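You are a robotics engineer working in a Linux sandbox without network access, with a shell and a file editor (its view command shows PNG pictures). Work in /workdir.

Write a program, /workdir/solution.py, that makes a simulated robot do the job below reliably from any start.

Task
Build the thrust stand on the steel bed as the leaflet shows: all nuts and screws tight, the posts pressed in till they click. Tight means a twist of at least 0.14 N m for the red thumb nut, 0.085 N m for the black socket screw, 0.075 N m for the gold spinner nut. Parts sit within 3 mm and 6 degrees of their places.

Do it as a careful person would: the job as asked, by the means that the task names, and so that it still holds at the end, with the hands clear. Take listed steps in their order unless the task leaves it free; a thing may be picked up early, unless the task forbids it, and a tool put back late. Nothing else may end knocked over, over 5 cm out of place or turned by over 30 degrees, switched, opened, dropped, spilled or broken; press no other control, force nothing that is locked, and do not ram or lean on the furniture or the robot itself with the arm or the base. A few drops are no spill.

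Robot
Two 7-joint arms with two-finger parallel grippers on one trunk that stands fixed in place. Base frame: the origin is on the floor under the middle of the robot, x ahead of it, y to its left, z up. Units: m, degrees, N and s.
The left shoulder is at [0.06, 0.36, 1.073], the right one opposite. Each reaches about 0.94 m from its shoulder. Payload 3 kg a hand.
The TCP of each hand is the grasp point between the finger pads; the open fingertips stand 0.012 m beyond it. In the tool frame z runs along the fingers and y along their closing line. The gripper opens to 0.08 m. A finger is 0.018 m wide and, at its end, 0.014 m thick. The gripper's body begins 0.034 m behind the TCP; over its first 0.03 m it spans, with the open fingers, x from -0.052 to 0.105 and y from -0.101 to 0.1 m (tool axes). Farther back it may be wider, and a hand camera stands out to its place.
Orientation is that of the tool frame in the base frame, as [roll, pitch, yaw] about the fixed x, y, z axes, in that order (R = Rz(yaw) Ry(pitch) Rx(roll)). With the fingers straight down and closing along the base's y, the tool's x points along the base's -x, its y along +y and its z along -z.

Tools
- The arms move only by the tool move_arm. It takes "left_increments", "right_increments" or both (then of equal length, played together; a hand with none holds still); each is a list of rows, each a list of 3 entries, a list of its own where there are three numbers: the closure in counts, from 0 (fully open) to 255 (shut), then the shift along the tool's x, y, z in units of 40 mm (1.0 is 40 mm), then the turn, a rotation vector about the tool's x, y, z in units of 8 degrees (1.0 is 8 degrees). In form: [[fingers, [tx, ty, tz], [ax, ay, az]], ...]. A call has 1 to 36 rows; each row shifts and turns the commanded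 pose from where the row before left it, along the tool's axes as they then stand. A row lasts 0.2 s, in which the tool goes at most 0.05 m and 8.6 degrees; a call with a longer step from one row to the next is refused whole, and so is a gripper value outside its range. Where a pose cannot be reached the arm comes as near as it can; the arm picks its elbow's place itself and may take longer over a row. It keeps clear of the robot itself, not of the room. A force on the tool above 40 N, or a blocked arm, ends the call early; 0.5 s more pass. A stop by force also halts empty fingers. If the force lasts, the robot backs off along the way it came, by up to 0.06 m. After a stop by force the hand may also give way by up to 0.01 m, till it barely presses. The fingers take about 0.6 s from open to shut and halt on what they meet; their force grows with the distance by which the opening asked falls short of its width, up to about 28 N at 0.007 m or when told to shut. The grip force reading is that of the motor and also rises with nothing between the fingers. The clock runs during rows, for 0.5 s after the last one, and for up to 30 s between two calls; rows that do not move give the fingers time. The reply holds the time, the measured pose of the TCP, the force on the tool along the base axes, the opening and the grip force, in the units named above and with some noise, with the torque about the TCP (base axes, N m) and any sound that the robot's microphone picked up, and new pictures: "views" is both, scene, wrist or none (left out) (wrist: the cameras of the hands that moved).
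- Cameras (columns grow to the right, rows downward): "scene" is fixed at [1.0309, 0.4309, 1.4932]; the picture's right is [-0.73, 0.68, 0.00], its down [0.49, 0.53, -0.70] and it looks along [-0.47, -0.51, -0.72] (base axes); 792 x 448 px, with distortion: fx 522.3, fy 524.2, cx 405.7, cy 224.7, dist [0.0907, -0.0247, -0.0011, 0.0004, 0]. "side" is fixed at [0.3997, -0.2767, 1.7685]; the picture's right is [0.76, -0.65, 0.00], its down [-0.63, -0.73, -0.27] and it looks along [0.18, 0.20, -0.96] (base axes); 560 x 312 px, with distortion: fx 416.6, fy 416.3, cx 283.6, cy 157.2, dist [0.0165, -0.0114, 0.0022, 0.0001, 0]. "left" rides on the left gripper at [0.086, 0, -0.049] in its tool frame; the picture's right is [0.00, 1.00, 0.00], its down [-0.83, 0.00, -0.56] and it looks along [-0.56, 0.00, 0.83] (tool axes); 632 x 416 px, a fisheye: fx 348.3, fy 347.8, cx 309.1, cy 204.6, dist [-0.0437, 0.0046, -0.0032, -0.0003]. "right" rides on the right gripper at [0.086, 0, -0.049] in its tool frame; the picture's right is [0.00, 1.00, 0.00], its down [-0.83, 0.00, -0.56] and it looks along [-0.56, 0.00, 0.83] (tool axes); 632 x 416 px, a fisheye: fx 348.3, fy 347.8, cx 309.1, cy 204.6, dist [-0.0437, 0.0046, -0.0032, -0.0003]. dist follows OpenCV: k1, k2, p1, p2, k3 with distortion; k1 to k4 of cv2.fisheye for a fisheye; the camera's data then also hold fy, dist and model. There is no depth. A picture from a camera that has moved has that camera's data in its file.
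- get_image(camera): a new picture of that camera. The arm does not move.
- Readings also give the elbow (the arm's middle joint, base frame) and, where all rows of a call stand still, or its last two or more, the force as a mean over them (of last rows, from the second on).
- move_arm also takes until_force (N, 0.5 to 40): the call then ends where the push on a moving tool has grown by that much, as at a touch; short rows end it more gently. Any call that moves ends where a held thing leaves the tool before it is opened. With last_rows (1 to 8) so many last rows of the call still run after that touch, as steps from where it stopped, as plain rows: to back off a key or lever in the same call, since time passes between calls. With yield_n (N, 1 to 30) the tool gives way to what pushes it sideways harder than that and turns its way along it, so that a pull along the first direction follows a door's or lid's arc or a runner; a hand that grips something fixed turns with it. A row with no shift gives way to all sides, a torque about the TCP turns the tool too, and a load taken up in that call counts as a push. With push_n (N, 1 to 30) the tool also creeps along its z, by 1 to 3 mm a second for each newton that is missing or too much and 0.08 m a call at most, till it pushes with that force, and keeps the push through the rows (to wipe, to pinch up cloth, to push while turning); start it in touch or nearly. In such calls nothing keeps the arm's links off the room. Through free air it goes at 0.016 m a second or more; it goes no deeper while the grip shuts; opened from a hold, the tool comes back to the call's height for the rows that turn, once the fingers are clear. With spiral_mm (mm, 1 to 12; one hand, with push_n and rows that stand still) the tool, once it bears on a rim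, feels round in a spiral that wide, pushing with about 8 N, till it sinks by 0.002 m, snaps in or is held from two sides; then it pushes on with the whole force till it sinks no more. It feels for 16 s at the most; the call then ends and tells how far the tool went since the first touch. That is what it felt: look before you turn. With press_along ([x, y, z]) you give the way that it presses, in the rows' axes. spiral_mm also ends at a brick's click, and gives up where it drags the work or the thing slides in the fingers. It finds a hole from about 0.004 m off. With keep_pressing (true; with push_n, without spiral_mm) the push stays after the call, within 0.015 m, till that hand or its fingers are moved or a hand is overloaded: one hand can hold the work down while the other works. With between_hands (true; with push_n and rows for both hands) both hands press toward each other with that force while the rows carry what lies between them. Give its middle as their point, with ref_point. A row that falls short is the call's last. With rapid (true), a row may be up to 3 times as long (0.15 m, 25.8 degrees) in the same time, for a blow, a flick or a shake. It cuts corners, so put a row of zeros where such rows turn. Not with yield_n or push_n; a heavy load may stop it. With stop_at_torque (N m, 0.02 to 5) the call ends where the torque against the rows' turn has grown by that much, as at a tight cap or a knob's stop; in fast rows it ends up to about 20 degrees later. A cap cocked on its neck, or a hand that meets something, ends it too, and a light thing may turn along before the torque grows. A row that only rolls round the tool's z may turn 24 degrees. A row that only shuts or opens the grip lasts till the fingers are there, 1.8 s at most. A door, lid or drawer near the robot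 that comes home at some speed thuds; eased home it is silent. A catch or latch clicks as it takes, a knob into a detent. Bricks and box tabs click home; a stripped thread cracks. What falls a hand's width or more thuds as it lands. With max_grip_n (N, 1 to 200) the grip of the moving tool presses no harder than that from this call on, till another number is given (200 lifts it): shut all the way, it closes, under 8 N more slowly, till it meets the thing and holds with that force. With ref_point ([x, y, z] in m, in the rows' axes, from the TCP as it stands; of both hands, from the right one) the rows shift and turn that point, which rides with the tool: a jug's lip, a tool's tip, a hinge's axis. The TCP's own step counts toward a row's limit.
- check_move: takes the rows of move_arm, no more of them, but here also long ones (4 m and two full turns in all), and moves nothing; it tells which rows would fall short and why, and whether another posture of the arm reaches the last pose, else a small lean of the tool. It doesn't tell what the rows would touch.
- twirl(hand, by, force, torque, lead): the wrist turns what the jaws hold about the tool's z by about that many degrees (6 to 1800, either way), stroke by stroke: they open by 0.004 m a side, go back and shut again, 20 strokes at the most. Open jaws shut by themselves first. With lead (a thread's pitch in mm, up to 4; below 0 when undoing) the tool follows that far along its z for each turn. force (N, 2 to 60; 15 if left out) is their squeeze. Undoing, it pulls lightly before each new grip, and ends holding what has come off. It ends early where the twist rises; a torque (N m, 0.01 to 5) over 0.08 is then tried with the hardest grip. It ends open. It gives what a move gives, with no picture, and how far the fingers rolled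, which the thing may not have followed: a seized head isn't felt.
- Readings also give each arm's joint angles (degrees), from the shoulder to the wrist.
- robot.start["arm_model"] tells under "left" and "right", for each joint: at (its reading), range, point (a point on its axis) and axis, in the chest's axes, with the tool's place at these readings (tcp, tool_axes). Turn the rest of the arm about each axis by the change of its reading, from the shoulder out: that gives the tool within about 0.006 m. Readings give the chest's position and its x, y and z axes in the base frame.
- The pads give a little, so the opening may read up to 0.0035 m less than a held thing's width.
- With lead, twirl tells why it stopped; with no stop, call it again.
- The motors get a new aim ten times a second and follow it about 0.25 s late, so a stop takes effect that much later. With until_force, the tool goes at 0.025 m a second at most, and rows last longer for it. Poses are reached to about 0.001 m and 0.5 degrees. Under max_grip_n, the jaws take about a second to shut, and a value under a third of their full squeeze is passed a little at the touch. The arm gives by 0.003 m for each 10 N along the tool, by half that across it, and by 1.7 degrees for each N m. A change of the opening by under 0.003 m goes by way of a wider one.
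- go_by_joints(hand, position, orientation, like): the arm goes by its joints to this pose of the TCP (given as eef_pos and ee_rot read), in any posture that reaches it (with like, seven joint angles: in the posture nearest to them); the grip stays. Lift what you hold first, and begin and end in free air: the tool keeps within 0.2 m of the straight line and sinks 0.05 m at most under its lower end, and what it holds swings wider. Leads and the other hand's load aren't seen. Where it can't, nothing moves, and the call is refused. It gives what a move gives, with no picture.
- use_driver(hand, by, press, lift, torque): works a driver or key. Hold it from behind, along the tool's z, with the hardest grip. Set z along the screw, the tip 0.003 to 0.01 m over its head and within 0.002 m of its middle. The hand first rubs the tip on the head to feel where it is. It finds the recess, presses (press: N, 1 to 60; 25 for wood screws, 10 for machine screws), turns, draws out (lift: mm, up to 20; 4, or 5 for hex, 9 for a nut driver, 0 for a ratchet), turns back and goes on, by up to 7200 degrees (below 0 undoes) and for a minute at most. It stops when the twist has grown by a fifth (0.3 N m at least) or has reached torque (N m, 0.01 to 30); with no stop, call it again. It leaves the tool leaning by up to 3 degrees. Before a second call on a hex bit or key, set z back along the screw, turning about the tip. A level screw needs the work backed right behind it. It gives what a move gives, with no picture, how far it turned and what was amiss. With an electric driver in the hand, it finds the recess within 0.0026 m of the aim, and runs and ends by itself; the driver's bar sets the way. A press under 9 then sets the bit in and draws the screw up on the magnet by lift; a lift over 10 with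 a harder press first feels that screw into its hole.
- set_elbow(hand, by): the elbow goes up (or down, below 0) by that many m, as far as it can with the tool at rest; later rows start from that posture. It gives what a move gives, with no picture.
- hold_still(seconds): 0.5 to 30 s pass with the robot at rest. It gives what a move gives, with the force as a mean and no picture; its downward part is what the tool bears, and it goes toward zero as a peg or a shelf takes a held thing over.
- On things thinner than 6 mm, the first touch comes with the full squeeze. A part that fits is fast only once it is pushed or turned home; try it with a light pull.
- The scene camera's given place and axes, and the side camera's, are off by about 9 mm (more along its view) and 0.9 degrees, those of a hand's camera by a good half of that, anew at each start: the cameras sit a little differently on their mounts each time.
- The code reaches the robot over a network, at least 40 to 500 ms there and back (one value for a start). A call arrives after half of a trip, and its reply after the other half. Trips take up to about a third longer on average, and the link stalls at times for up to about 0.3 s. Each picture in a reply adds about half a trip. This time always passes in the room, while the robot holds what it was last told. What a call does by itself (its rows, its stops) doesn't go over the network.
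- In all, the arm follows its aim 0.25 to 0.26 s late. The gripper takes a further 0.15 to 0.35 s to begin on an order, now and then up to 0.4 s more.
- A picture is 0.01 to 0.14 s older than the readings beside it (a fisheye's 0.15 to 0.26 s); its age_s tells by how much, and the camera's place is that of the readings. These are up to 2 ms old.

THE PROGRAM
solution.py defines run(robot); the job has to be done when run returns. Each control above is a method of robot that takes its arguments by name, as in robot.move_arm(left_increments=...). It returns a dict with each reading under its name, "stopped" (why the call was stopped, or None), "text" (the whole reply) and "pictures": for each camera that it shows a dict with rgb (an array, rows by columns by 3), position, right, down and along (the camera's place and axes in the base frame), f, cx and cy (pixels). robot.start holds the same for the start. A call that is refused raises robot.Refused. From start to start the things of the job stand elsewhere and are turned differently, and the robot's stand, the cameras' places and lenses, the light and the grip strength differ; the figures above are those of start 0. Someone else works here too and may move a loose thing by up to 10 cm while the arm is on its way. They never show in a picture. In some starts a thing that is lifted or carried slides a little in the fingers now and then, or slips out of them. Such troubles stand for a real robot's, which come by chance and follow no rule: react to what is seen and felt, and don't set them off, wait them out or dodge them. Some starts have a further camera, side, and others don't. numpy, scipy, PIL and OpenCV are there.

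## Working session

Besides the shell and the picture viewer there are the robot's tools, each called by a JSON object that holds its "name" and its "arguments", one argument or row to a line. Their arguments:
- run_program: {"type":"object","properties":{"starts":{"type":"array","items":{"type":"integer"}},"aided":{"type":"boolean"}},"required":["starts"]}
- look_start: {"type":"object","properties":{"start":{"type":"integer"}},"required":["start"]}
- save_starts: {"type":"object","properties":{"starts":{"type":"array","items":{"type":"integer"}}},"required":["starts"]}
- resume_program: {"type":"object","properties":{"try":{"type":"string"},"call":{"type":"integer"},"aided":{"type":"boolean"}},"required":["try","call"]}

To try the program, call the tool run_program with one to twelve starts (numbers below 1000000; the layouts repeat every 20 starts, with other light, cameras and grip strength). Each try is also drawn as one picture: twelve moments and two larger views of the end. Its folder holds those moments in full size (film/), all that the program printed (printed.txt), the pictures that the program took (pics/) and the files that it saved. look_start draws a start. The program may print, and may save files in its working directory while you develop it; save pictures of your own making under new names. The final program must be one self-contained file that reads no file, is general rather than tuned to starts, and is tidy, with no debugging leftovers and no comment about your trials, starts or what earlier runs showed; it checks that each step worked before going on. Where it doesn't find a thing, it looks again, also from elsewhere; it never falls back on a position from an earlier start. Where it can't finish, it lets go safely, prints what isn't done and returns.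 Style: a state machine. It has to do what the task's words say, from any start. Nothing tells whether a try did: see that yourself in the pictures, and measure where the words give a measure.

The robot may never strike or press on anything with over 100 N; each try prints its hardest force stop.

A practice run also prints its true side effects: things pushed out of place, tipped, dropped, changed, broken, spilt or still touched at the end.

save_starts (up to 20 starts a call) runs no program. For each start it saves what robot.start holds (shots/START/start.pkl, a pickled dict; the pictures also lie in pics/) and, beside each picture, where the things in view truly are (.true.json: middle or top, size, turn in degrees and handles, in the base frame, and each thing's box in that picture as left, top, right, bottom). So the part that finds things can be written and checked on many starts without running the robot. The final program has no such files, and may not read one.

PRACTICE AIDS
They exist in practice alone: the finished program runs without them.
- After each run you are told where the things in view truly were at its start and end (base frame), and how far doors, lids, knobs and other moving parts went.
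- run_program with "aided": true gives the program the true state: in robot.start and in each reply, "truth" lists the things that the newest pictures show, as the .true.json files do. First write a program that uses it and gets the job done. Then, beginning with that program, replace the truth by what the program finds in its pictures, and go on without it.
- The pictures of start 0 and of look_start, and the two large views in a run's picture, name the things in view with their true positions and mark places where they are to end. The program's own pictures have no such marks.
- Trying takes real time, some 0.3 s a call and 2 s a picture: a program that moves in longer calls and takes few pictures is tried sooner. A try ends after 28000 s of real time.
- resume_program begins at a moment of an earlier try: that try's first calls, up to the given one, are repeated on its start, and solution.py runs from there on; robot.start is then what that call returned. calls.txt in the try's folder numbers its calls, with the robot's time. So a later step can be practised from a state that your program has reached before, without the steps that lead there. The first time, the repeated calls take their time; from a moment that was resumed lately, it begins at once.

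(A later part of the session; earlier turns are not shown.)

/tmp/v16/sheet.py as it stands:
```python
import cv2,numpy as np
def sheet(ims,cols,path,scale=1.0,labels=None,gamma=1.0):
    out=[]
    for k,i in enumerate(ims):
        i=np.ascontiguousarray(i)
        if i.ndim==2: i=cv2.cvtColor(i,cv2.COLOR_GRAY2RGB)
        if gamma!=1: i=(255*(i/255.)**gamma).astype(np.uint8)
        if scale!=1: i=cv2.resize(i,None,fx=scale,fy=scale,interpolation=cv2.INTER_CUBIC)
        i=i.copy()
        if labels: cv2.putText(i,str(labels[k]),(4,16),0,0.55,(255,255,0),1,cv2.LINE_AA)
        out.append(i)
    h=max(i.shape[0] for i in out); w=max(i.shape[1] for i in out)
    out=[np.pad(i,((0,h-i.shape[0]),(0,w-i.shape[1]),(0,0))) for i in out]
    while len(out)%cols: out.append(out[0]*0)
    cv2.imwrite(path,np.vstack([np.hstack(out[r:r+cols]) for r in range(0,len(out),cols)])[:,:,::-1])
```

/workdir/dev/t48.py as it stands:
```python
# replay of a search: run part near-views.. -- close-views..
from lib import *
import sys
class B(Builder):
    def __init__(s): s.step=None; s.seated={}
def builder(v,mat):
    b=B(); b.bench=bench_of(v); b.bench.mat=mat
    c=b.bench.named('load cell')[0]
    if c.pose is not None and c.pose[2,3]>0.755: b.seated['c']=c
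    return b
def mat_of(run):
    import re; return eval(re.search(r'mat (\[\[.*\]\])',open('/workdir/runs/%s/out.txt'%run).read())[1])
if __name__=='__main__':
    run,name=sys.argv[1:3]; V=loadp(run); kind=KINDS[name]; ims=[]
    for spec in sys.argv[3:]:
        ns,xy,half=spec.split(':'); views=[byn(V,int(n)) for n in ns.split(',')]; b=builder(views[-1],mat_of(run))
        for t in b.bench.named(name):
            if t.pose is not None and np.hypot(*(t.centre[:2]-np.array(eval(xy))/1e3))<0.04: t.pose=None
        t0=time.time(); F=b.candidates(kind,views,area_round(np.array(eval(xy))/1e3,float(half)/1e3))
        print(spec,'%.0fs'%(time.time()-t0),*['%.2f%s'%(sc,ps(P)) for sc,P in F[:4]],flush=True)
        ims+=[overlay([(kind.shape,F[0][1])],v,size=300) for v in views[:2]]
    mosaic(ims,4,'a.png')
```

```bash
cd /workdir/dev; cat p2_shapes.py | sed -n 150,296p; cat tail.py | head -120
```

```text
THUMB_NUT = Shape([("red", lathe((8.3, 0), (9.8, 3.5), (9.8, 14)))], [(None, circle(3.2, z=14, sides=16))])
MOTOR = Shape([("black", box((-33, 33), (-16, 16), (8, 14))),
               ("black", box((-33, 33), (-16, -12.7), (0, 8))), ("black", box((-33, 33), (12.7, 16), (0, 8))),
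               ("black", rod(14, (14, 30))), (None, rod(14, (30, 32))), (None, rod(2.5, (32, 48), sides=12))],
              [(None, circle(14, z=32))])
SCREW = Shape([("black", lathe((2, 0), (3, 1.3), (3, 12), sides=16)),
               ("black", lathe((5, 12), (5, 17.4), (4.3, 18), sides=16))], spacing=1.5)
DRIVER = Shape([(None, rod(2.85, (0, 62), sides=12)),
                ("blue", lathe((8, 61.4), (12.85, 67), (12.85, 134.2), (12.4, 138.4), sides=6)),
                (None, lathe((10.8, 138.4), (10.8, 142), (9.8, 143)))], spacing=3)
PROPELLER = Shape([("pink", rod(6.75, (0, 9))), ("pink", blade(1)), ("pink", blade(-1))],
                  [(None, circle(2.6, z=9, sides=12))])
SPINNER = Shape([("brass", lathe((7.95, 0), (7.9, 8), (7.2, 13), (4.5, 18), (0.8, 22)))])
POST = Shape([(None, lathe((2.5, 0), (4, 2), (4, 8), sides=16)), (None, rod(8, (8, 10))),
              (None, lathe((6.45, 10), (6.45, 63), (6, 63.5))),
              (None, lathe((3, 63.5), (3, 73.5), (1.2, 75.5), sides=16))])
RING = Shape([("orange", ring_wall(index)) for index in range(36)]
             + [("orange", rod(8, (0, 16), x, y)) for x, y in GUARD_SPOTS],
             [(None, circle(3.4, x, y, 16, 16)) for x, y in GUARD_SPOTS], spacing=5)
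RACK = Shape([("wood", box((-62.5, 62.5), (-15, 15), (0, 14)))], spacing=3)
DRIVER_STAND = Shape([("wood", box((-19.4, 19.4), (-17, 17), (0, 44))),
                      ("wood", box((-112, -19.4), (-17, 17), (0, 14)))],
                     [(None, circle(3, x, z=14, sides=12)) for x in (-92, -50)], spacing=3)
PROPELLER_STAND = Shape([("wood", box((-22, 22), (-16, 16), (0, 5))), (None, rod(4, (5, 13), sides=12))],
                        spacing=3)
LEAFLET = Shape([("white", np.vstack([box((0, 4), (-210, 210), [5]), box((152, 156), (-210, 210), [265])])),
                 (None, np.vstack([box((10, 190), (-205, 205), [0]), box([154], (-205, 205), [255])]))],
                spacing=12)


HAND = Shape([(None, corners) for corners in (
    box((-22, 22), (-104, 104), (-60, -34)), box((-30, 30), (-104, 104), (-110, -60)),
    box((-30, 30), (-92, 92), (-152, -110)), rod(45, (-160, -100), sides=12), rod(52, (-260, -160), sides=12),
    box((-53, -20), (-18, 18), (-84, -39)), box((20, 80), (-9, 9), (-98, -68)),
    box((74, 114), (-18, 18), (-84, -46)))], spacing=4.5)
CAMERA_ON_TOOL = np.array([0.086, 0.0, -0.049])
CAMERA_SIGHT = unit([-0.56, 0.0, 0.83])
FULL_OPENING = 80 * MM
FINGERTIP_BEYOND = 12 * MM


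@functools.lru_cache(maxsize=None)
def finger_shape(opening_mm):
    inner = opening_mm / 2
    sections = ((9, 14, (-6, 12)), (10.5, 21, (-18, -6)), (10.5, 27, (-34, -18)))
    return Shape([(None, box((-half, half), (side * inner, side * (inner + thick)), z))
                  for half, thick, z in sections for side in (1, -1)], spacing=2.5)


def fingers(opening):
    return finger_shape(round(opening / MM))


@dataclass(eq=False)
class Kind:
    """A sort of thing. Lengths are in millimetres, in the shape's own frame.

    rests tells the (roll, pitch) of each way it can lie, the nearest to upright
    first, and from what lean it settles that way when let go."""
    name: str
    shape: Shape
    level: float         # height of the outline that shows from above
    period: float = 0.0  # it looks the same after such a turn; 0: round
    grips: tuple = ()    # sets of grips, the best first
    rests: dict = None

    @property
    def propped_rests(self):
        """(roll, pitch) of the ways it can lie with one side up on something."""
        steps = range(-30, 31, 15)
        tilts = itertools.product(steps if self.period else [0], steps)
        return [(roll + aside, pitch + along) for aside, along in tilts if 0 < math.hypot(aside, along) < 35
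                for roll, pitch in self.rests if not (pitch and self.period)]

    def leans_from_rests(self, ups):
        """Angles (..., rests) between directions of the shape and those that point up in its rests."""
        twins = np.array([turn("z", yaw) for yaw in np.arange(0, 360, self.period or 5)])
        rest_ups = apply_each(twins, np.array([resting(self.shape, *rest)[2, :3] for rest in self.rests]))
        return np.degrees(np.arccos(np.clip(np.einsum("...k,trk->...tr", ups, rest_ups).max(-2), -1, 1)))


def resting(shape, roll=0.0, pitch=0.0):
    """Pose of a shape that lies, so turned, on the plane z = 0 with its middle over the origin."""
    pose = turn("y", pitch) @ turn("x", roll)
    x, y, _ = apply(pose, shape.centre)
    return shift(-x, -y, -apply(pose, shape.corners)[:, 2].min()) @ pose


def grips(width, lines, *points):
    """A set of grips: the width between the pads, and pairs of a point between them and their closing line."""
    return width * MM, [(np.array(point) * MM, line) for point in points for line in lines]


BY_X, BY_Y, BY_Z = np.eye(3)[:, None]
ANY_SIDE = circle(1, sides=48)[:24]
HEX_FACES = ANY_SIDE[4::8]
WALL_GRIPS = 4.5 * MM, [((71.4 * line + 11 * UP) * MM, line)
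                        for index, line in enumerate(circle(1)) if 1 < index % 8 < 7]
KINDS = {kind.name: kind for kind in (
    Kind("bed", BED, 0, 360),
    Kind("leaflet", LEAFLET, 5, 360),
    Kind("rack", RACK, 14, 180),
    Kind("driver stand", DRIVER_STAND, 14, 360),
    Kind("propeller stand", PROPELLER_STAND, 5, 180),
    Kind("spacer", SPACER, 12, 180,
         (grips(24, BY_Y, (0, 0, 10)), grips(71, BY_X, (0, 0, 10)), grips(12, BY_Z, (0, 0, 6)),
          grips(24, BY_Y, (-22, 0, 10), (22, 0, 10)), grips(12, BY_Z, (-22, 0, 6), (22, 0, 6))),
         {(0, 0): 36, (90, 0): 10}),
    Kind("load cell", CELL, 22, 360,
         (grips(24, BY_Y, (-53.5, 0, 11)), grips(22, BY_Z, (-53.5, 0, 11)),
          grips(24, BY_Y, (-84, 0, 11), (-23, 0, 11)), grips(22, BY_Z, (-84, 0, 11), (-23, 0, 11))),
         {(0, 0): 10, (0, 90): 3, (0, -90): 3, (90, 0): 10, (-90, 0): 10, (180, 0): 10}),
    Kind("thumb nut", THUMB_NUT, 14, 0,
         (grips(20, ANY_SIDE, (0, 0, 10)), grips(20, ANY_SIDE, (0, 0, 5)), grips(14, BY_Z, (0, 0, 7))),
         {(0, 0): 31, (0, 90): 26, (0, 180): 20}),
    Kind("motor", MOTOR, 14, 180,
         (grips(32, BY_Y, (0, 0, 12)), grips(66, BY_X, (0, 0, 12)), grips(28, ANY_SIDE, (0, 0, 26))),
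         {(0, 0): 38, (96, 0): 25, (128, 17): 10, (128, -17): 10, (0, 132): 10}),
    Kind("screw", SCREW, 17, 0,
         (grips(10, ANY_SIDE, (0, 0, 17)), grips(10, ANY_SIDE, (0, 0, 14)), grips(18, BY_Z, (0, 0, 9))),
         {(0, 0): 3, (0, 81): 55, (0, 180): 10}),
    Kind("driver", DRIVER, 143, 60,
         (grips(23, HEX_FACES, (0, 0, 113)), grips(23, HEX_FACES, (0, 0, 85))),
         {(90, 0): 35}),
    Kind("propeller", PROPELLER, 5, 180,
         (grips(13.5, BY_Y, (0, 0, 8.5)), grips(13.5, BY_Y, (0, 0, 2))),
         {(0, 0): 76, (180, 0): 20, (90, 0): 1}),
    Kind("spinner nut", SPINNER, 12, 0,
         (grips(16, ANY_SIDE, (0, 0, 9.5)), grips(22, BY_Z, (0, 0, 11))),
         {(0, 0): 28, (0, 92): 20}),
    Kind("post", POST, 63, 0,
         (*(grips(13, ANY_SIDE, (0, 0, height)) for height in (47, 57, 28)), grips(75, BY_Z, (0, 0, 37.75))),
         {(0, 92): 20, (0, 0): 1}),
    Kind("guard ring", RING, 16, 120, (WALL_GRIPS,), {(0, 0): 10}),
)}


@dataclass(eq=False)
class Thing:
    """A thing on the bench; its pose is None while it is in a hand or lost."""
    kind: Kind
    pose: np.ndarray = None
    last_pose: np.ndarray = None

    @property
    def centre(self):
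        return apply(self.pose, self.kind.shape.centre)

# ---- development logging
import sys as _sys, traceback as _tb
PICS=[]; CUR={'b':None,'state':'','truth':[]}
_NM={'spacer':'block','load cell':'cell','thumb nut':'thumb','spinner nut':'spinner'}
_OR={'block':(0,0,6),'cell':(-53.5,0,13.25),'thumb':(0,0,7),'motor':(0,0,24),'screw':(0,0,9),'driver':(0,0,71.5),'propeller':(0,0,4.5),'spinner':(0,0,11),'post':(0,0,38),'guard ring':(6.75,0,8),'bed':(-30,0,18)}
def say(*a):
    CUR['f'].write(' '.join(str(x) for x in a)+'\n'); CUR['f'].flush()
def _ps(P): return 'None' if P is None else '(%.1f,%.1f,%.1f y%.1f l%.1f)'%(*(P[:3,3]*1e3),yaw_of(P),lean_of(P))
def _err(shape,P):
    k=[k for k in KINDS.values() if k.shape is shape]
    if not k or P is None: return ''
    n=_NM.get(k[0].name,k[0].name)
    if n not in _OR: return k[0].name
    c=apply(P,np.array(_OR[n] if n!='guard ring' else (0,0,8))*MM)
    T=[t for t in CUR['truth'] if n in t['name']]
    if not T: return n
    def cen(t): return np.array(t['centre'])-(apply(turn('z',t['yaw']),(6.75*MM,0,0)) if n=='guard ring' else 0)
    t=min(T,key=lambda t:np.linalg.norm(cen(t)-c))
    return '%s err(%.1f,%.1f,%.1f) yaw%.1f truelean%d'%(n,*((c-cen(t))*1e3),wrap(yaw_of(P)-t['yaw'],k[0].period) if k[0].period else 0,t['tilt'])
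def _wrap_look():
    old=Hand.look
    def look(s):
        v=old(s); rep=s.robot.last; CUR['truth']=rep.get('truth') or []
        pic=dict(rep['pictures'][s.side]); pic['rgb']=cv2.imencode('.png',np.asarray(pic['rgb']))[1]
        b=CUR['b']
        _pk.dump(dict(n=s.robot._n,tag='%s %s'%(CUR['state'],b.step.part if b.step else ''),pic=pic,pose=s.pose.copy(),w=s.opening,truth=CUR['truth'],mount=s.mount.copy(),
            things=[(t.kind.name,t.pose) for t in b.bench.things],load=(s.load.kind.name,s.hold,s.grasp.contact) if s.load else None,height=b.bench.height),CUR['p']); CUR['p'].flush()
        return v
    Hand.look=look
    g=globals()
    oldf=g['fit_in_fingers']
    def fif(shape,pose,view,contact):
        sc,P=oldf(shape,pose,view,contact); d=pose_twist(inverse(pose)@P)
        say('    #%d in hand %.2f moved(%.1f,%.1f,%.1f) turned %.1f'%(CUR['r']._n,sc,*((apply(P,shape.centre)-apply(pose,shape.centre))*1e3),angle_between(P,pose)),_err(shape,P)); return sc,P
    g['fit_in_fingers']=fif
    olds=g['settle_on']
    def so(kind,pose,views,bl,span):
        sc,P=olds(kind,pose,views,bl,span)
        if _sys._getframe(1).f_code.co_name!='detect': say('    #%d settle %.2f'%(CUR['r']._n,sc),_ps(P),_err(kind.shape,P))
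        return sc,P
    g['settle_on']=so
    oldp=g['plan_grasp']
    def pg(bench,hand,thing,*a,**k):
        t=_t.process_time(); G=oldp(bench,hand,thing,*a,**k)
        say('    grasp',None if G is None else '%s tool%s contact%s open%.0f'%(hand.side,_ps(thing.pose@inverse(G.approach)@turn('y',180))+(' roll%.0f'%angle_between(G.hold,G.approach)),(G.contact*1e3).round(1),G.opening*1e3),'cpu%.1f'%(_t.process_time()-t)); return G
    g['plan_grasp']=pg
    oldv=g['plan_shove']
    def pv(*a):
        S=oldv(*a); say('    shove',S and (_ps(S[0]@turn('y',180)),_ps(S[1]@turn('y',180)))); return S
    g['plan_shove']=pv
    oldw=Builder.propeller_swing
    def sw(s,views):
        a=oldw(s,views); say('    swing %.1f'%a,_err(PROPELLER,s.seated[PROPELLER_STEP].pose)); return a
    Builder.propeller_swing=sw
    oldh=Builder.fit_in_holder
    def fh(s,kind,pose,views,skip=None):
        sc,P=oldh(s,kind,pose,views,skip)
        if skip is not None and _sys._getframe(1).f_code.co_name!='propeller_swing': say('    #%d holder %.2f'%(CUR['r']._n,sc),_ps(P),'rel',_ps(inverse(s.place(s.step))@P) if CUR['state']!='grip' else '',_err(kind.shape,P))
        return sc,P
    Builder.fit_in_holder=fh
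    oldc=Builder.candidates
    def cand(s,kind,views,area,*a,**k):
        F=oldc(s,kind,views,area,*a,**k); say('    #%d candidates'%CUR['r']._n,*['%.2f%s'%(sc,_ps(P)) for sc,P in F[:3]]); return F
    Builder.candidates=cand
    olde=Builder.examine
    def ex(s,thing,pose):
        P=olde(s,thing,pose); say('    #%d examine'%CUR['r']._n,_ps(P),_err(thing.kind.shape,P)); return P
    Builder.examine=ex
    for st in State:
        if st is State.DONE: continue
        def mk(name,fn):
            def w(s):
                CUR['state']=name; r=CUR['r']
                say('#%d t%.0f cpu%.0f %s %s sb%.1f'%(r._n,r.last['clock'],_t.process_time()-CUR['t0'],name.upper(),s.step.part if s.step else '',s.setbacks))
                try: out=fn(s)
                except Trouble as e: say('  !! #%d'%r._n,type(e).__name__,e); raise
                except Exception: say('  !! FAULT',_tb.format_exc()); raise
                if name=='survey':
                    say('    mount',(pose_twist(s.right.mount)*[1e3,1e3,1e3,57.3,57.3,57.3]).round(2),'mat',np.round(s.bench.mat,3).tolist())
                    for t in s.bench.things: say('     ',t.kind.name,_ps(t.pose))
                if CUR.get('hook'): out=CUR['hook'](s,name,out) or out
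                return out
            return w
        setattr(Builder,st.name.lower(),mk(st.name.lower(),getattr(Builder,st.name.lower())))
_wrap_look()
def run(robot):
    CUR['f']=open('out.txt','w'); CUR['p']=open('pics.pk','wb'); CUR['t0']=_t.process_time()
    CUR['r']=r=Tap(robot); r.last=robot.start
    CUR['b']=b=Builder(r)
    try: b.run()
    except Exception: say(_tb.format_exc()); print('CRASH',_tb.format_exc()[-400:])
    say('END t%.0f cpu%.0f'%(r.last['clock'],_t.process_time()-CUR['t0']))
```

```bash
cd /workdir/runs; for d in 01[2-9]_* 020_*; do [ -f $d/out.txt ] && grep -H -B2 -m1 'in hand.*guard ring' $d/out.txt | grep -v '^--' | sed -e 's#/out.txt##' | cut -c1-170 | grep -v 'settle\|bed err' | tail -2; done 2>/dev/null | head -80; sed -n 120,150p ../dev/p2_shapes.py
```

```text
014_start11-    grasp right tool(546.9,184.3,754.7 y16.3 l0.0) roll0 contact[0. 0. 4.] open20 cpu0.1
014_start11:    #546 in hand 0.78 moved(0.1,0.3,-0.3) turned 0.4 guard ring err(1.1,-0.2,0.0) yaw0.3 truelean0
014_start13-    grasp right tool(594.4,188.3,754.5 y8.2 l0.0) roll0 contact[0. 0. 4.] open20 cpu0.0
014_start13:    #867 in hand 0.77 moved(-0.1,0.3,0.1) turned 0.4 guard ring err(1.2,-0.5,-1.0) yaw-0.6 truelean0
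014_start4-    grasp right tool(709.3,50.1,754.6 y109.8 l0.0) roll0 contact[0. 0. 4.] open20 cpu0.0
014_start4:    #624 in hand 0.73 moved(-0.4,0.6,-0.6) turned 0.1 guard ring err(0.8,0.7,-0.7) yaw-0.4 truelean0
015_start1001-    grasp right tool(682.1,96.2,754.6 y19.9 l0.0) roll0 contact[0. 0. 4.] open20 cpu0.0
015_start1001:    #663 in hand 0.66 moved(2.4,0.9,-0.0) turned 0.3 guard ring err(0.5,0.6,-0.8) yaw1.7 truelean0
015_start12-    grasp right tool(574.8,76.7,754.4 y-52.1 l0.0) roll0 contact[0. 0. 4.] open20 cpu0.1
015_start12:    #533 in hand 0.64 moved(-0.7,0.9,-0.4) turned 0.7 guard ring err(0.7,-0.3,-1.1) yaw-0.8 truelean0
015_start15-    grasp right tool(698.2,30.6,754.5 y10.6 l0.0) roll0 contact[0. 0. 4.] open20 cpu0.1
015_start15:    #524 in hand 0.63 moved(4.4,0.8,-0.4) turned 0.4 guard ring err(1.3,0.9,-0.9) yaw2.8 truelean0
015_start16-    grasp right tool(660.7,137.0,754.5 y106.4 l0.0) roll0 contact[0. 0. 4.] open20 cpu0.0
015_start16:    #563 in hand 0.76 moved(-0.5,0.6,-0.6) turned 0.3 guard ring err(0.5,1.0,-1.7) yaw0.3 truelean0
015_start19-    grasp right tool(708.9,57.3,754.6 y23.2 l0.0) roll0 contact[0. 0. 4.] open20 cpu0.1
015_start19:    #547 in hand 0.78 moved(-0.7,-0.3,-0.4) turned 0.5 guard ring err(-0.2,1.1,-0.8) yaw-0.4 truelean0
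015_start25-    grasp right tool(703.9,119.5,754.5 y-71.2 l10.0) roll0 contact[0. 0. 4.] open20 cpu0.3
015_start25:    #543 in hand 0.38 moved(-0.1,0.3,0.5) turned 0.3 guard ring err(1.8,-2.6,-0.5) yaw-2.3 truelean1
015_start30-    grasp right tool(662.9,123.2,754.7 y-58.8 l0.0) roll0 contact[0. 0. 4.] open20 cpu0.0
015_start30:    #658 in hand 0.82 moved(0.3,-0.1,-0.9) turned 0.2 guard ring err(0.2,-0.9,-1.0) yaw0.4 truelean0
015_start37-    grasp right tool(579.2,37.8,754.7 y111.7 l0.0) roll0 contact[0. 0. 4.] open20 cpu0.1
015_start37:    #616 in hand 0.53 moved(-1.7,4.0,-0.1) turned 0.6 guard ring err(-0.1,1.0,0.2) yaw-3.0 truelean0
015_start7-    grasp right tool(682.1,114.1,754.4 y-32.0 l0.0) roll0 contact[0. 0. 4.] open20 cpu0.0
015_start7:    #602 in hand 0.77 moved(1.1,-0.9,-0.3) turned 0.7 guard ring err(0.2,0.3,-0.4) yaw0.3 truelean0
015_start8-    grasp right tool(641.8,79.2,754.3 y35.7 l0.0) roll0 contact[0. 0. 4.] open20 cpu0.1
015_start8:    #524 in hand 0.79 moved(0.1,0.3,-0.3) turned 0.5 guard ring err(0.7,-0.0,-1.5) yaw-0.1 truelean0
019_start62-    grasp right tool(750.6,-9.6,754.7 y69.6 l0.0) roll0 contact[0. 0. 4.] open20 cpu0.1
019_start62:    #760 in hand 0.55 moved(-0.4,-1.1,-1.5) turned 1.1 guard ring err(-0.7,1.7,-2.2) yaw-2.3 truelean0
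019_start68-    grasp right tool(611.7,14.0,754.6 y95.5 l0.0) roll0 contact[0. 0. 4.] open20 cpu0.1
019_start68:    #785 in hand 0.62 moved(-0.3,0.6,-0.5) turned 0.4 guard ring err(0.5,1.2,-1.0) yaw-0.7 truelean0
020_start70-    grasp right tool(545.2,175.7,754.6 y2.2 l0.0) roll0 contact[0. 0. 4.] open20 cpu0.1
020_start70:    #538 in hand 0.69 moved(0.3,0.3,-0.2) turned 0.3 guard ring err(1.1,-1.2,-0.2) yaw0.5 truelean0
020_start72-    grasp right tool(574.8,76.8,754.4 y-52.4 l0.0) roll0 contact[0. 0. 4.] open20 cpu0.1
020_start72:    #542 in hand 0.80 moved(-0.2,0.4,0.3) turned 0.6 guard ring err(0.9,-0.6,-0.7) yaw-0.9 truelean0
020_start75-    grasp right tool(698.4,30.9,754.5 y11.0 l0.0) roll0 contact[0. 0. 4.] open20 cpu0.1
020_start75:    #618 in hand 0.57 moved(4.6,0.8,-0.4) turned 0.9 guard ring err(0.3,0.7,-1.1) yaw3.6 truelean0
020_start77-    grasp right tool(587.9,20.7,754.5 y-53.1 l0.0) roll0 contact[0. 0. 4.] open20 cpu0.1
020_start77:    #644 in hand 0.85 moved(-0.3,-0.0,-0.3) turned 0.2 guard ring err(0.6,-0.0,-0.9) yaw-0.3 truelean0
020_start78-    grasp right tool(678.9,62.4,754.5 y136.3 l0.0) roll0 contact[0. 0. 4.] open20 cpu0.1
020_start78:    #651 in hand 0.77 moved(-0.4,0.3,0.2) turned 0.7 guard ring err(-0.5,0.1,-0.8) yaw0.9 truelean0
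020_start79-    grasp right tool(623.9,166.1,754.6 y53.0 l0.0) roll0 contact[0. 0. 4.] open20 cpu0.1
020_start79:    #525 in hand 0.81 moved(-0.2,0.1,-0.4) turned 0.3 guard ring err(0.6,0.4,-0.3) yaw0.3 truelean0

STUDS = (-82.0, -129.0)
SCREW_HOLES = (24.0, -24.0)
GUARD_RADIUS = 79.0
GUARD_SPOTS = circle(GUARD_RADIUS, sides=3)[:, :2]
RACK_HOLES = (-45.0, 0.0, 45.0)


def blade(side):
    stations = ((6, -3.5, 4), (16, -5.7, 5.5), (28, -7.8, 6.8), (35, -8.3, 6.3), (42, -8.6, 4.8),
                (50, -8.9, 2.8), (56, -8.6, 0.4), (61, -7.6, -2.8), (63.3, -6.5, -4.8))
    return np.array([[side * x, side * y, z] for x, *edges in stations for y in edges for z in (4, 5)])


def ring_wall(index, pieces=36):
    ends = [index, (index + 1) % pieces]
    return np.vstack([circle(r, z=z, sides=pieces)[ends] for r in (69.2, 73.6) for z in (0, 16)])


# The bed's lower edges are lost in its shadow; drawn set back, they count as hidden.
PLATE = "steel", np.vstack([slab((-151.5, 91.5), (-80, 80), 0, 8), slab((-136, 76), (-65, 65), -10, 8)])
BED = Shape([PLATE, (None, rod(4.5, (0, 9), sides=12))] + [(None, rod(3, (0, 46), x, sides=12)) for x in STUDS],
            [(None, circle(4.1, x, y)) for x, y in GUARD_SPOTS], spacing=6)
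BED_WITHOUT_STUDS = Shape([PLATE], spacing=6)
SPACER = Shape([("brass", box((-35.5, 35.5), (-12, 12), (0, 12)))],
               [(None, circle(3.3, x, z=12, sides=16)) for x in (-23.5, 23.5)])
CELL = Shape([("silver", box((-141, 34), (-12, 12), (0, 22))), (None, rod(2.5, (22, 26.5), sides=12))],
             [("rose", panel((-119, -92), (-8, 8), 22))]
             + [(None, circle(3.3, x, z=22, sides=16)) for x in STUDS]
             + [(None, circle(3.0, x, z=22, sides=16)) for x in SCREW_HOLES], spacing=3)
THUMB_NUT = Shape([("red", lathe((8.3, 0), (9.8, 3.5), (9.8, 14)))], [(None, circle(3.2, z=14, sides=16))])
```

```bash
cd /workdir/dev; cat lib.py; cat ed.py; cat t71.py | head -40; ls /workdir/runs | tr '\n' ' '; df -h /workdir | tail -1
```

```text
# dev: loads the parts of the program into this namespace + helpers
import glob,os,pickle,time
_d=os.path.dirname(os.path.abspath(__file__))
for _f in sorted(glob.glob(_d+'/p[0-9]*.py')): exec(compile(open(_f).read(),_f,'exec'))
from sheet import sheet
np.set_printoptions(precision=2,suppress=True,linewidth=200)
def load(run,cam='right'):
    L=[l for l in pickle.load(open(glob.glob('/workdir/runs/%s/log.pkl'%run)[0],'rb')) if l['cam']==cam and l['tag']]
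    m=np.eye(4); V=[]
    for l in L:
        v=View(l['pic'],m,l['pose'],l['w']); v.tag=l['tag']; v.truth=l['truth'] or []; V.append(v)
    return V
def overlay(items,view,size=330,pad=14,gamma=0.75,blockers=(),dots=True):
    ls=[Outline(s,p,view,blockers) for s,p in items]
    px=np.vstack([l.pixels for l in ls])
    if not len(px): return np.zeros((size,size,3),np.uint8)
    c=(px.min(0)+px.max(0))/2; h=np.ptp(px,axis=0).max()/2+pad; k=size/2/h
    A=np.array([[k,0,size/2-k*c[0]],[0,k,size/2-k*c[1]]])
    im=cv2.warpAffine(view.rgb,A,(size,size),flags=cv2.INTER_CUBIC); im=(255*np.clip(im/255.,0,1)**gamma).astype(np.uint8)
    if dots:
      for p in px@A[:,:2].T+A[:,2]: cv2.circle(im,tuple(np.round(p*16).astype(int).tolist()),12,(255,255,0),-1,cv2.LINE_AA,4)
    return im
def show_twist(T): t=pose_twist(T); return np.append(t[:3]*1e3,np.degrees(t[3:]))
ORIGIN={'block':(0,0,6),'cell':(-53.5,0,13.25),'thumb':(0,0,7),'motor':(0,0,24),'screw':(0,0,9),'driver':(0,0,71.5),'propeller':(0,0,4.5),'spinner':(0,0,11),'post':(0,0,38),'guard ring':(6.75,0,8),'bed':(-30,0,18)}
def true_poses(truth,name):
    return [flat(*t['centre'],t['yaw'])@shift(*(-np.array(ORIGIN[name])*MM)) for t in truth if name in t['name']]
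def loadc(run,s):
    V=load('%s_start%d'%(run,s)); m,P=pickle.load(open(_d+'/cal%d.pk'%s,'rb')); V[0].mount[:]=m; return V,P
SH={'block':SPACER,'cell':CELL,'thumb':THUMB_NUT,'motor':MOTOR,'screw':SCREW,'driver':DRIVER,'propeller':PROPELLER,'spinner':SPINNER,'post':POST,'guard ring':RING}
def loadp(run):
    f=open('/workdir/runs/%s/pics.pk'%run,'rb'); V=[]
    while True:
        try: d=pickle.load(f)
        except Exception: break
        d['pic']['rgb']=cv2.imdecode(d['pic']['rgb'],1)
        v=View(d['pic'],d['mount'],d['pose'],d['w']); v.__dict__.update({k:d[k] for k in ('n','tag','truth','things','load','height')}); V.append(v)
    for v in V: v.mount=V[-1].mount
    return V
def bench_of(v,skip=()):
    W=Bench(); W.height=v.height; W.unseen_height=0
    for n,p in v.things:
        if n not in skip: W.add(n,p)
    return W
def mosaic(ims,cols,name):
    ims=list(ims); ims+=[np.zeros_like(ims[0])]*(-len(ims)%cols)
    cv2.imwrite('/workdir/v/'+name,np.vstack([np.hstack(ims[i:i+cols]) for i in range(0,len(ims),cols)])[...,::-1])
def crop(v,pt,half,size=400,gamma=.6):
    c=v.project(np.array(pt)); k=size/2/half; A=np.array([[k,0,size/2-k*c[0]],[0,k,size/2-k*c[1]]])
    return (255*np.clip(cv2.warpAffine(v.rgb,A,(size,size),flags=cv2.INTER_CUBIC)/255.,0,1)**gamma).astype(np.uint8)
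def byn(V,n): return [v for v in V if v.n==n][0]
def ps(P): return 'None' if P is None else '(%.1f,%.1f,%.1f y%.1f l%.1f)'%(*(P[:3,3]*1e3),yaw_of(P),lean_of(P))
def sub(f,a,b,n=1):
    s=open(f).read(); assert s.count(a)==n,(f,a,s.count(a))
    open(f,'w').write(s.replace(a,b))
def between(f,a,b,new):
    s=open(f).read(); i=s.index(a); j=s.index(b,i); assert s.count(a)==1,(f,a)
    open(f,'w').write(s[:i]+new+s[j:])
# replay: run part truthname near-views close-views
from t48 import *
def truth_of(V,n,name,near):
    T=[t for u in V if u.n<=n for t in u.truth if name in t['name']]
    T=T[-{'screw':2,'post':3}.get(name,1):]
    return T[near]
CASES={'58':('load cell','load cell',[104,106],[108,110,112],-1),'66':('load cell','load cell',[74,78],[80,82,84],-1),'63':('load cell','load cell',[122,124],[132,134,136],-1),
 '69':('load cell','load cell',[102,104],[106,108,110],-1),'73':('motor','motor',[248,250],[252,255,257],-1),'67':('screw','screw',[372,374],[],-1),'74':('post','post',[615,617],[619,621,623],-1),
 '65':('propeller','pink',[474,476],[478,480,482],-1),'68':('propeller','pink',[376,378],[380,382,384],-1),'62':('guard ring','guard ring',[786,788],[790,792,794],-1)}
ims=[]
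for k in sys.argv[1:]:
    part,tn,near,close,i=CASES[k]; run='019_start'+k; V=loadp(run); kind=KINDS[part]
    at=lambda n:[v for v in V if v.n>=n][0]
    views=[at(n) for n in near]; b=builder(views[-1],mat_of(run)); b.step=[s for s in LEAFLET_STEPS if s.part==part][0]
    b.seated.update({j:t for j,t in enumerate(b.bench.things) if t.pose is not None and t.kind.name in LOOSE_PARTS+('post',) and t.pose[2,3]>0.7485 and t.kind.name!='propeller'})
    t=truth_of(V,near[-1],tn,i); c=np.array(t['centre']); print('==',k,part,t['centre'],t['yaw'],t['tilt'],[v.n for v in views])
    t0=time.time(); area=area_round(c+[.02,.02,0],.13); before={x:x.pose for x in b.bench.things}; b.check_neighbours(views,area)
    for x in b.bench.things:
        if x.pose is not before[x]: print('  moved',x.kind.name,ps(before[x]),ps(x.pose))
    F=b.candidates(kind,views,area); cen=lambda P:np.round(apply(P,kind.shape.centre)*1e3).astype(int).tolist()
    print('  near %.0fs'%(time.time()-t0),*['%.2f%s%s'%(sc,ps(P),cen(P)) for sc,P in F[:2]],flush=True)
    ims.append(overlay([(kind.shape,F[0][1])],views[0],size=300))
    if close:
        t0=time.time(); views=[at(n) for n in close]; G=b.candidates(kind,views,area_round(apply(F[0][1],kind.shape.centre),.02),[F[0][1]])
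        print('  close %.0fs'%(time.time()-t0),*['%.2f%s%s'%(sc,ps(P),np.round(agreement(kind.shape,P,views,b.bench.blockers()),2)) for sc,P in G[:2]],flush=True)
        ims+=[overlay([(kind.shape,G[0][1])],v,size=300) for v in views]
    else: ims+=[ims[-1]*0]*3
mosaic(ims,4,'r%s.png'%sys.argv[1])
002_start11 003_start11 004_start11 005_start11 006_start11 007_start11 008_start11 009_start11 010_start0 010_start1 010_start2 010_start3 010_start4 010_start5 011_start11 011_start111 011_start31 011_start51 011_start71 011_start91 012_start1 012_start11 012_start2 012_start3 013_start0 013_start10 013_start13 013_start17 013_start18 013_start5 013_start6 013_start9 014_start11 014_start13 014_start17 014_start4 015_start1001 015_start12 015_start14 015_start15 015_start16 015_start19 015_start20 015_start25 015_start30 015_start37 015_start7 015_start8 016_start1001 017_start1001 018_start21 018_start22 018_start23 018_start29 018_start33 018_start34 018_start36 018_start38 018_start40 018_start45 018_start50 018_start57 019_start58 019_start61 019_start62 019_start63 019_start64 019_start65 019_start66 019_start67 019_start68 019_start69 019_start73 019_start74 020_start58 020_start63 020_start66 020_start70 020_start72 020_start75 020_start77 020_start78 020_start79 020_start81 020_start82 020_start83 /dev/vda        252G  6.5G   75G   8% /
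```

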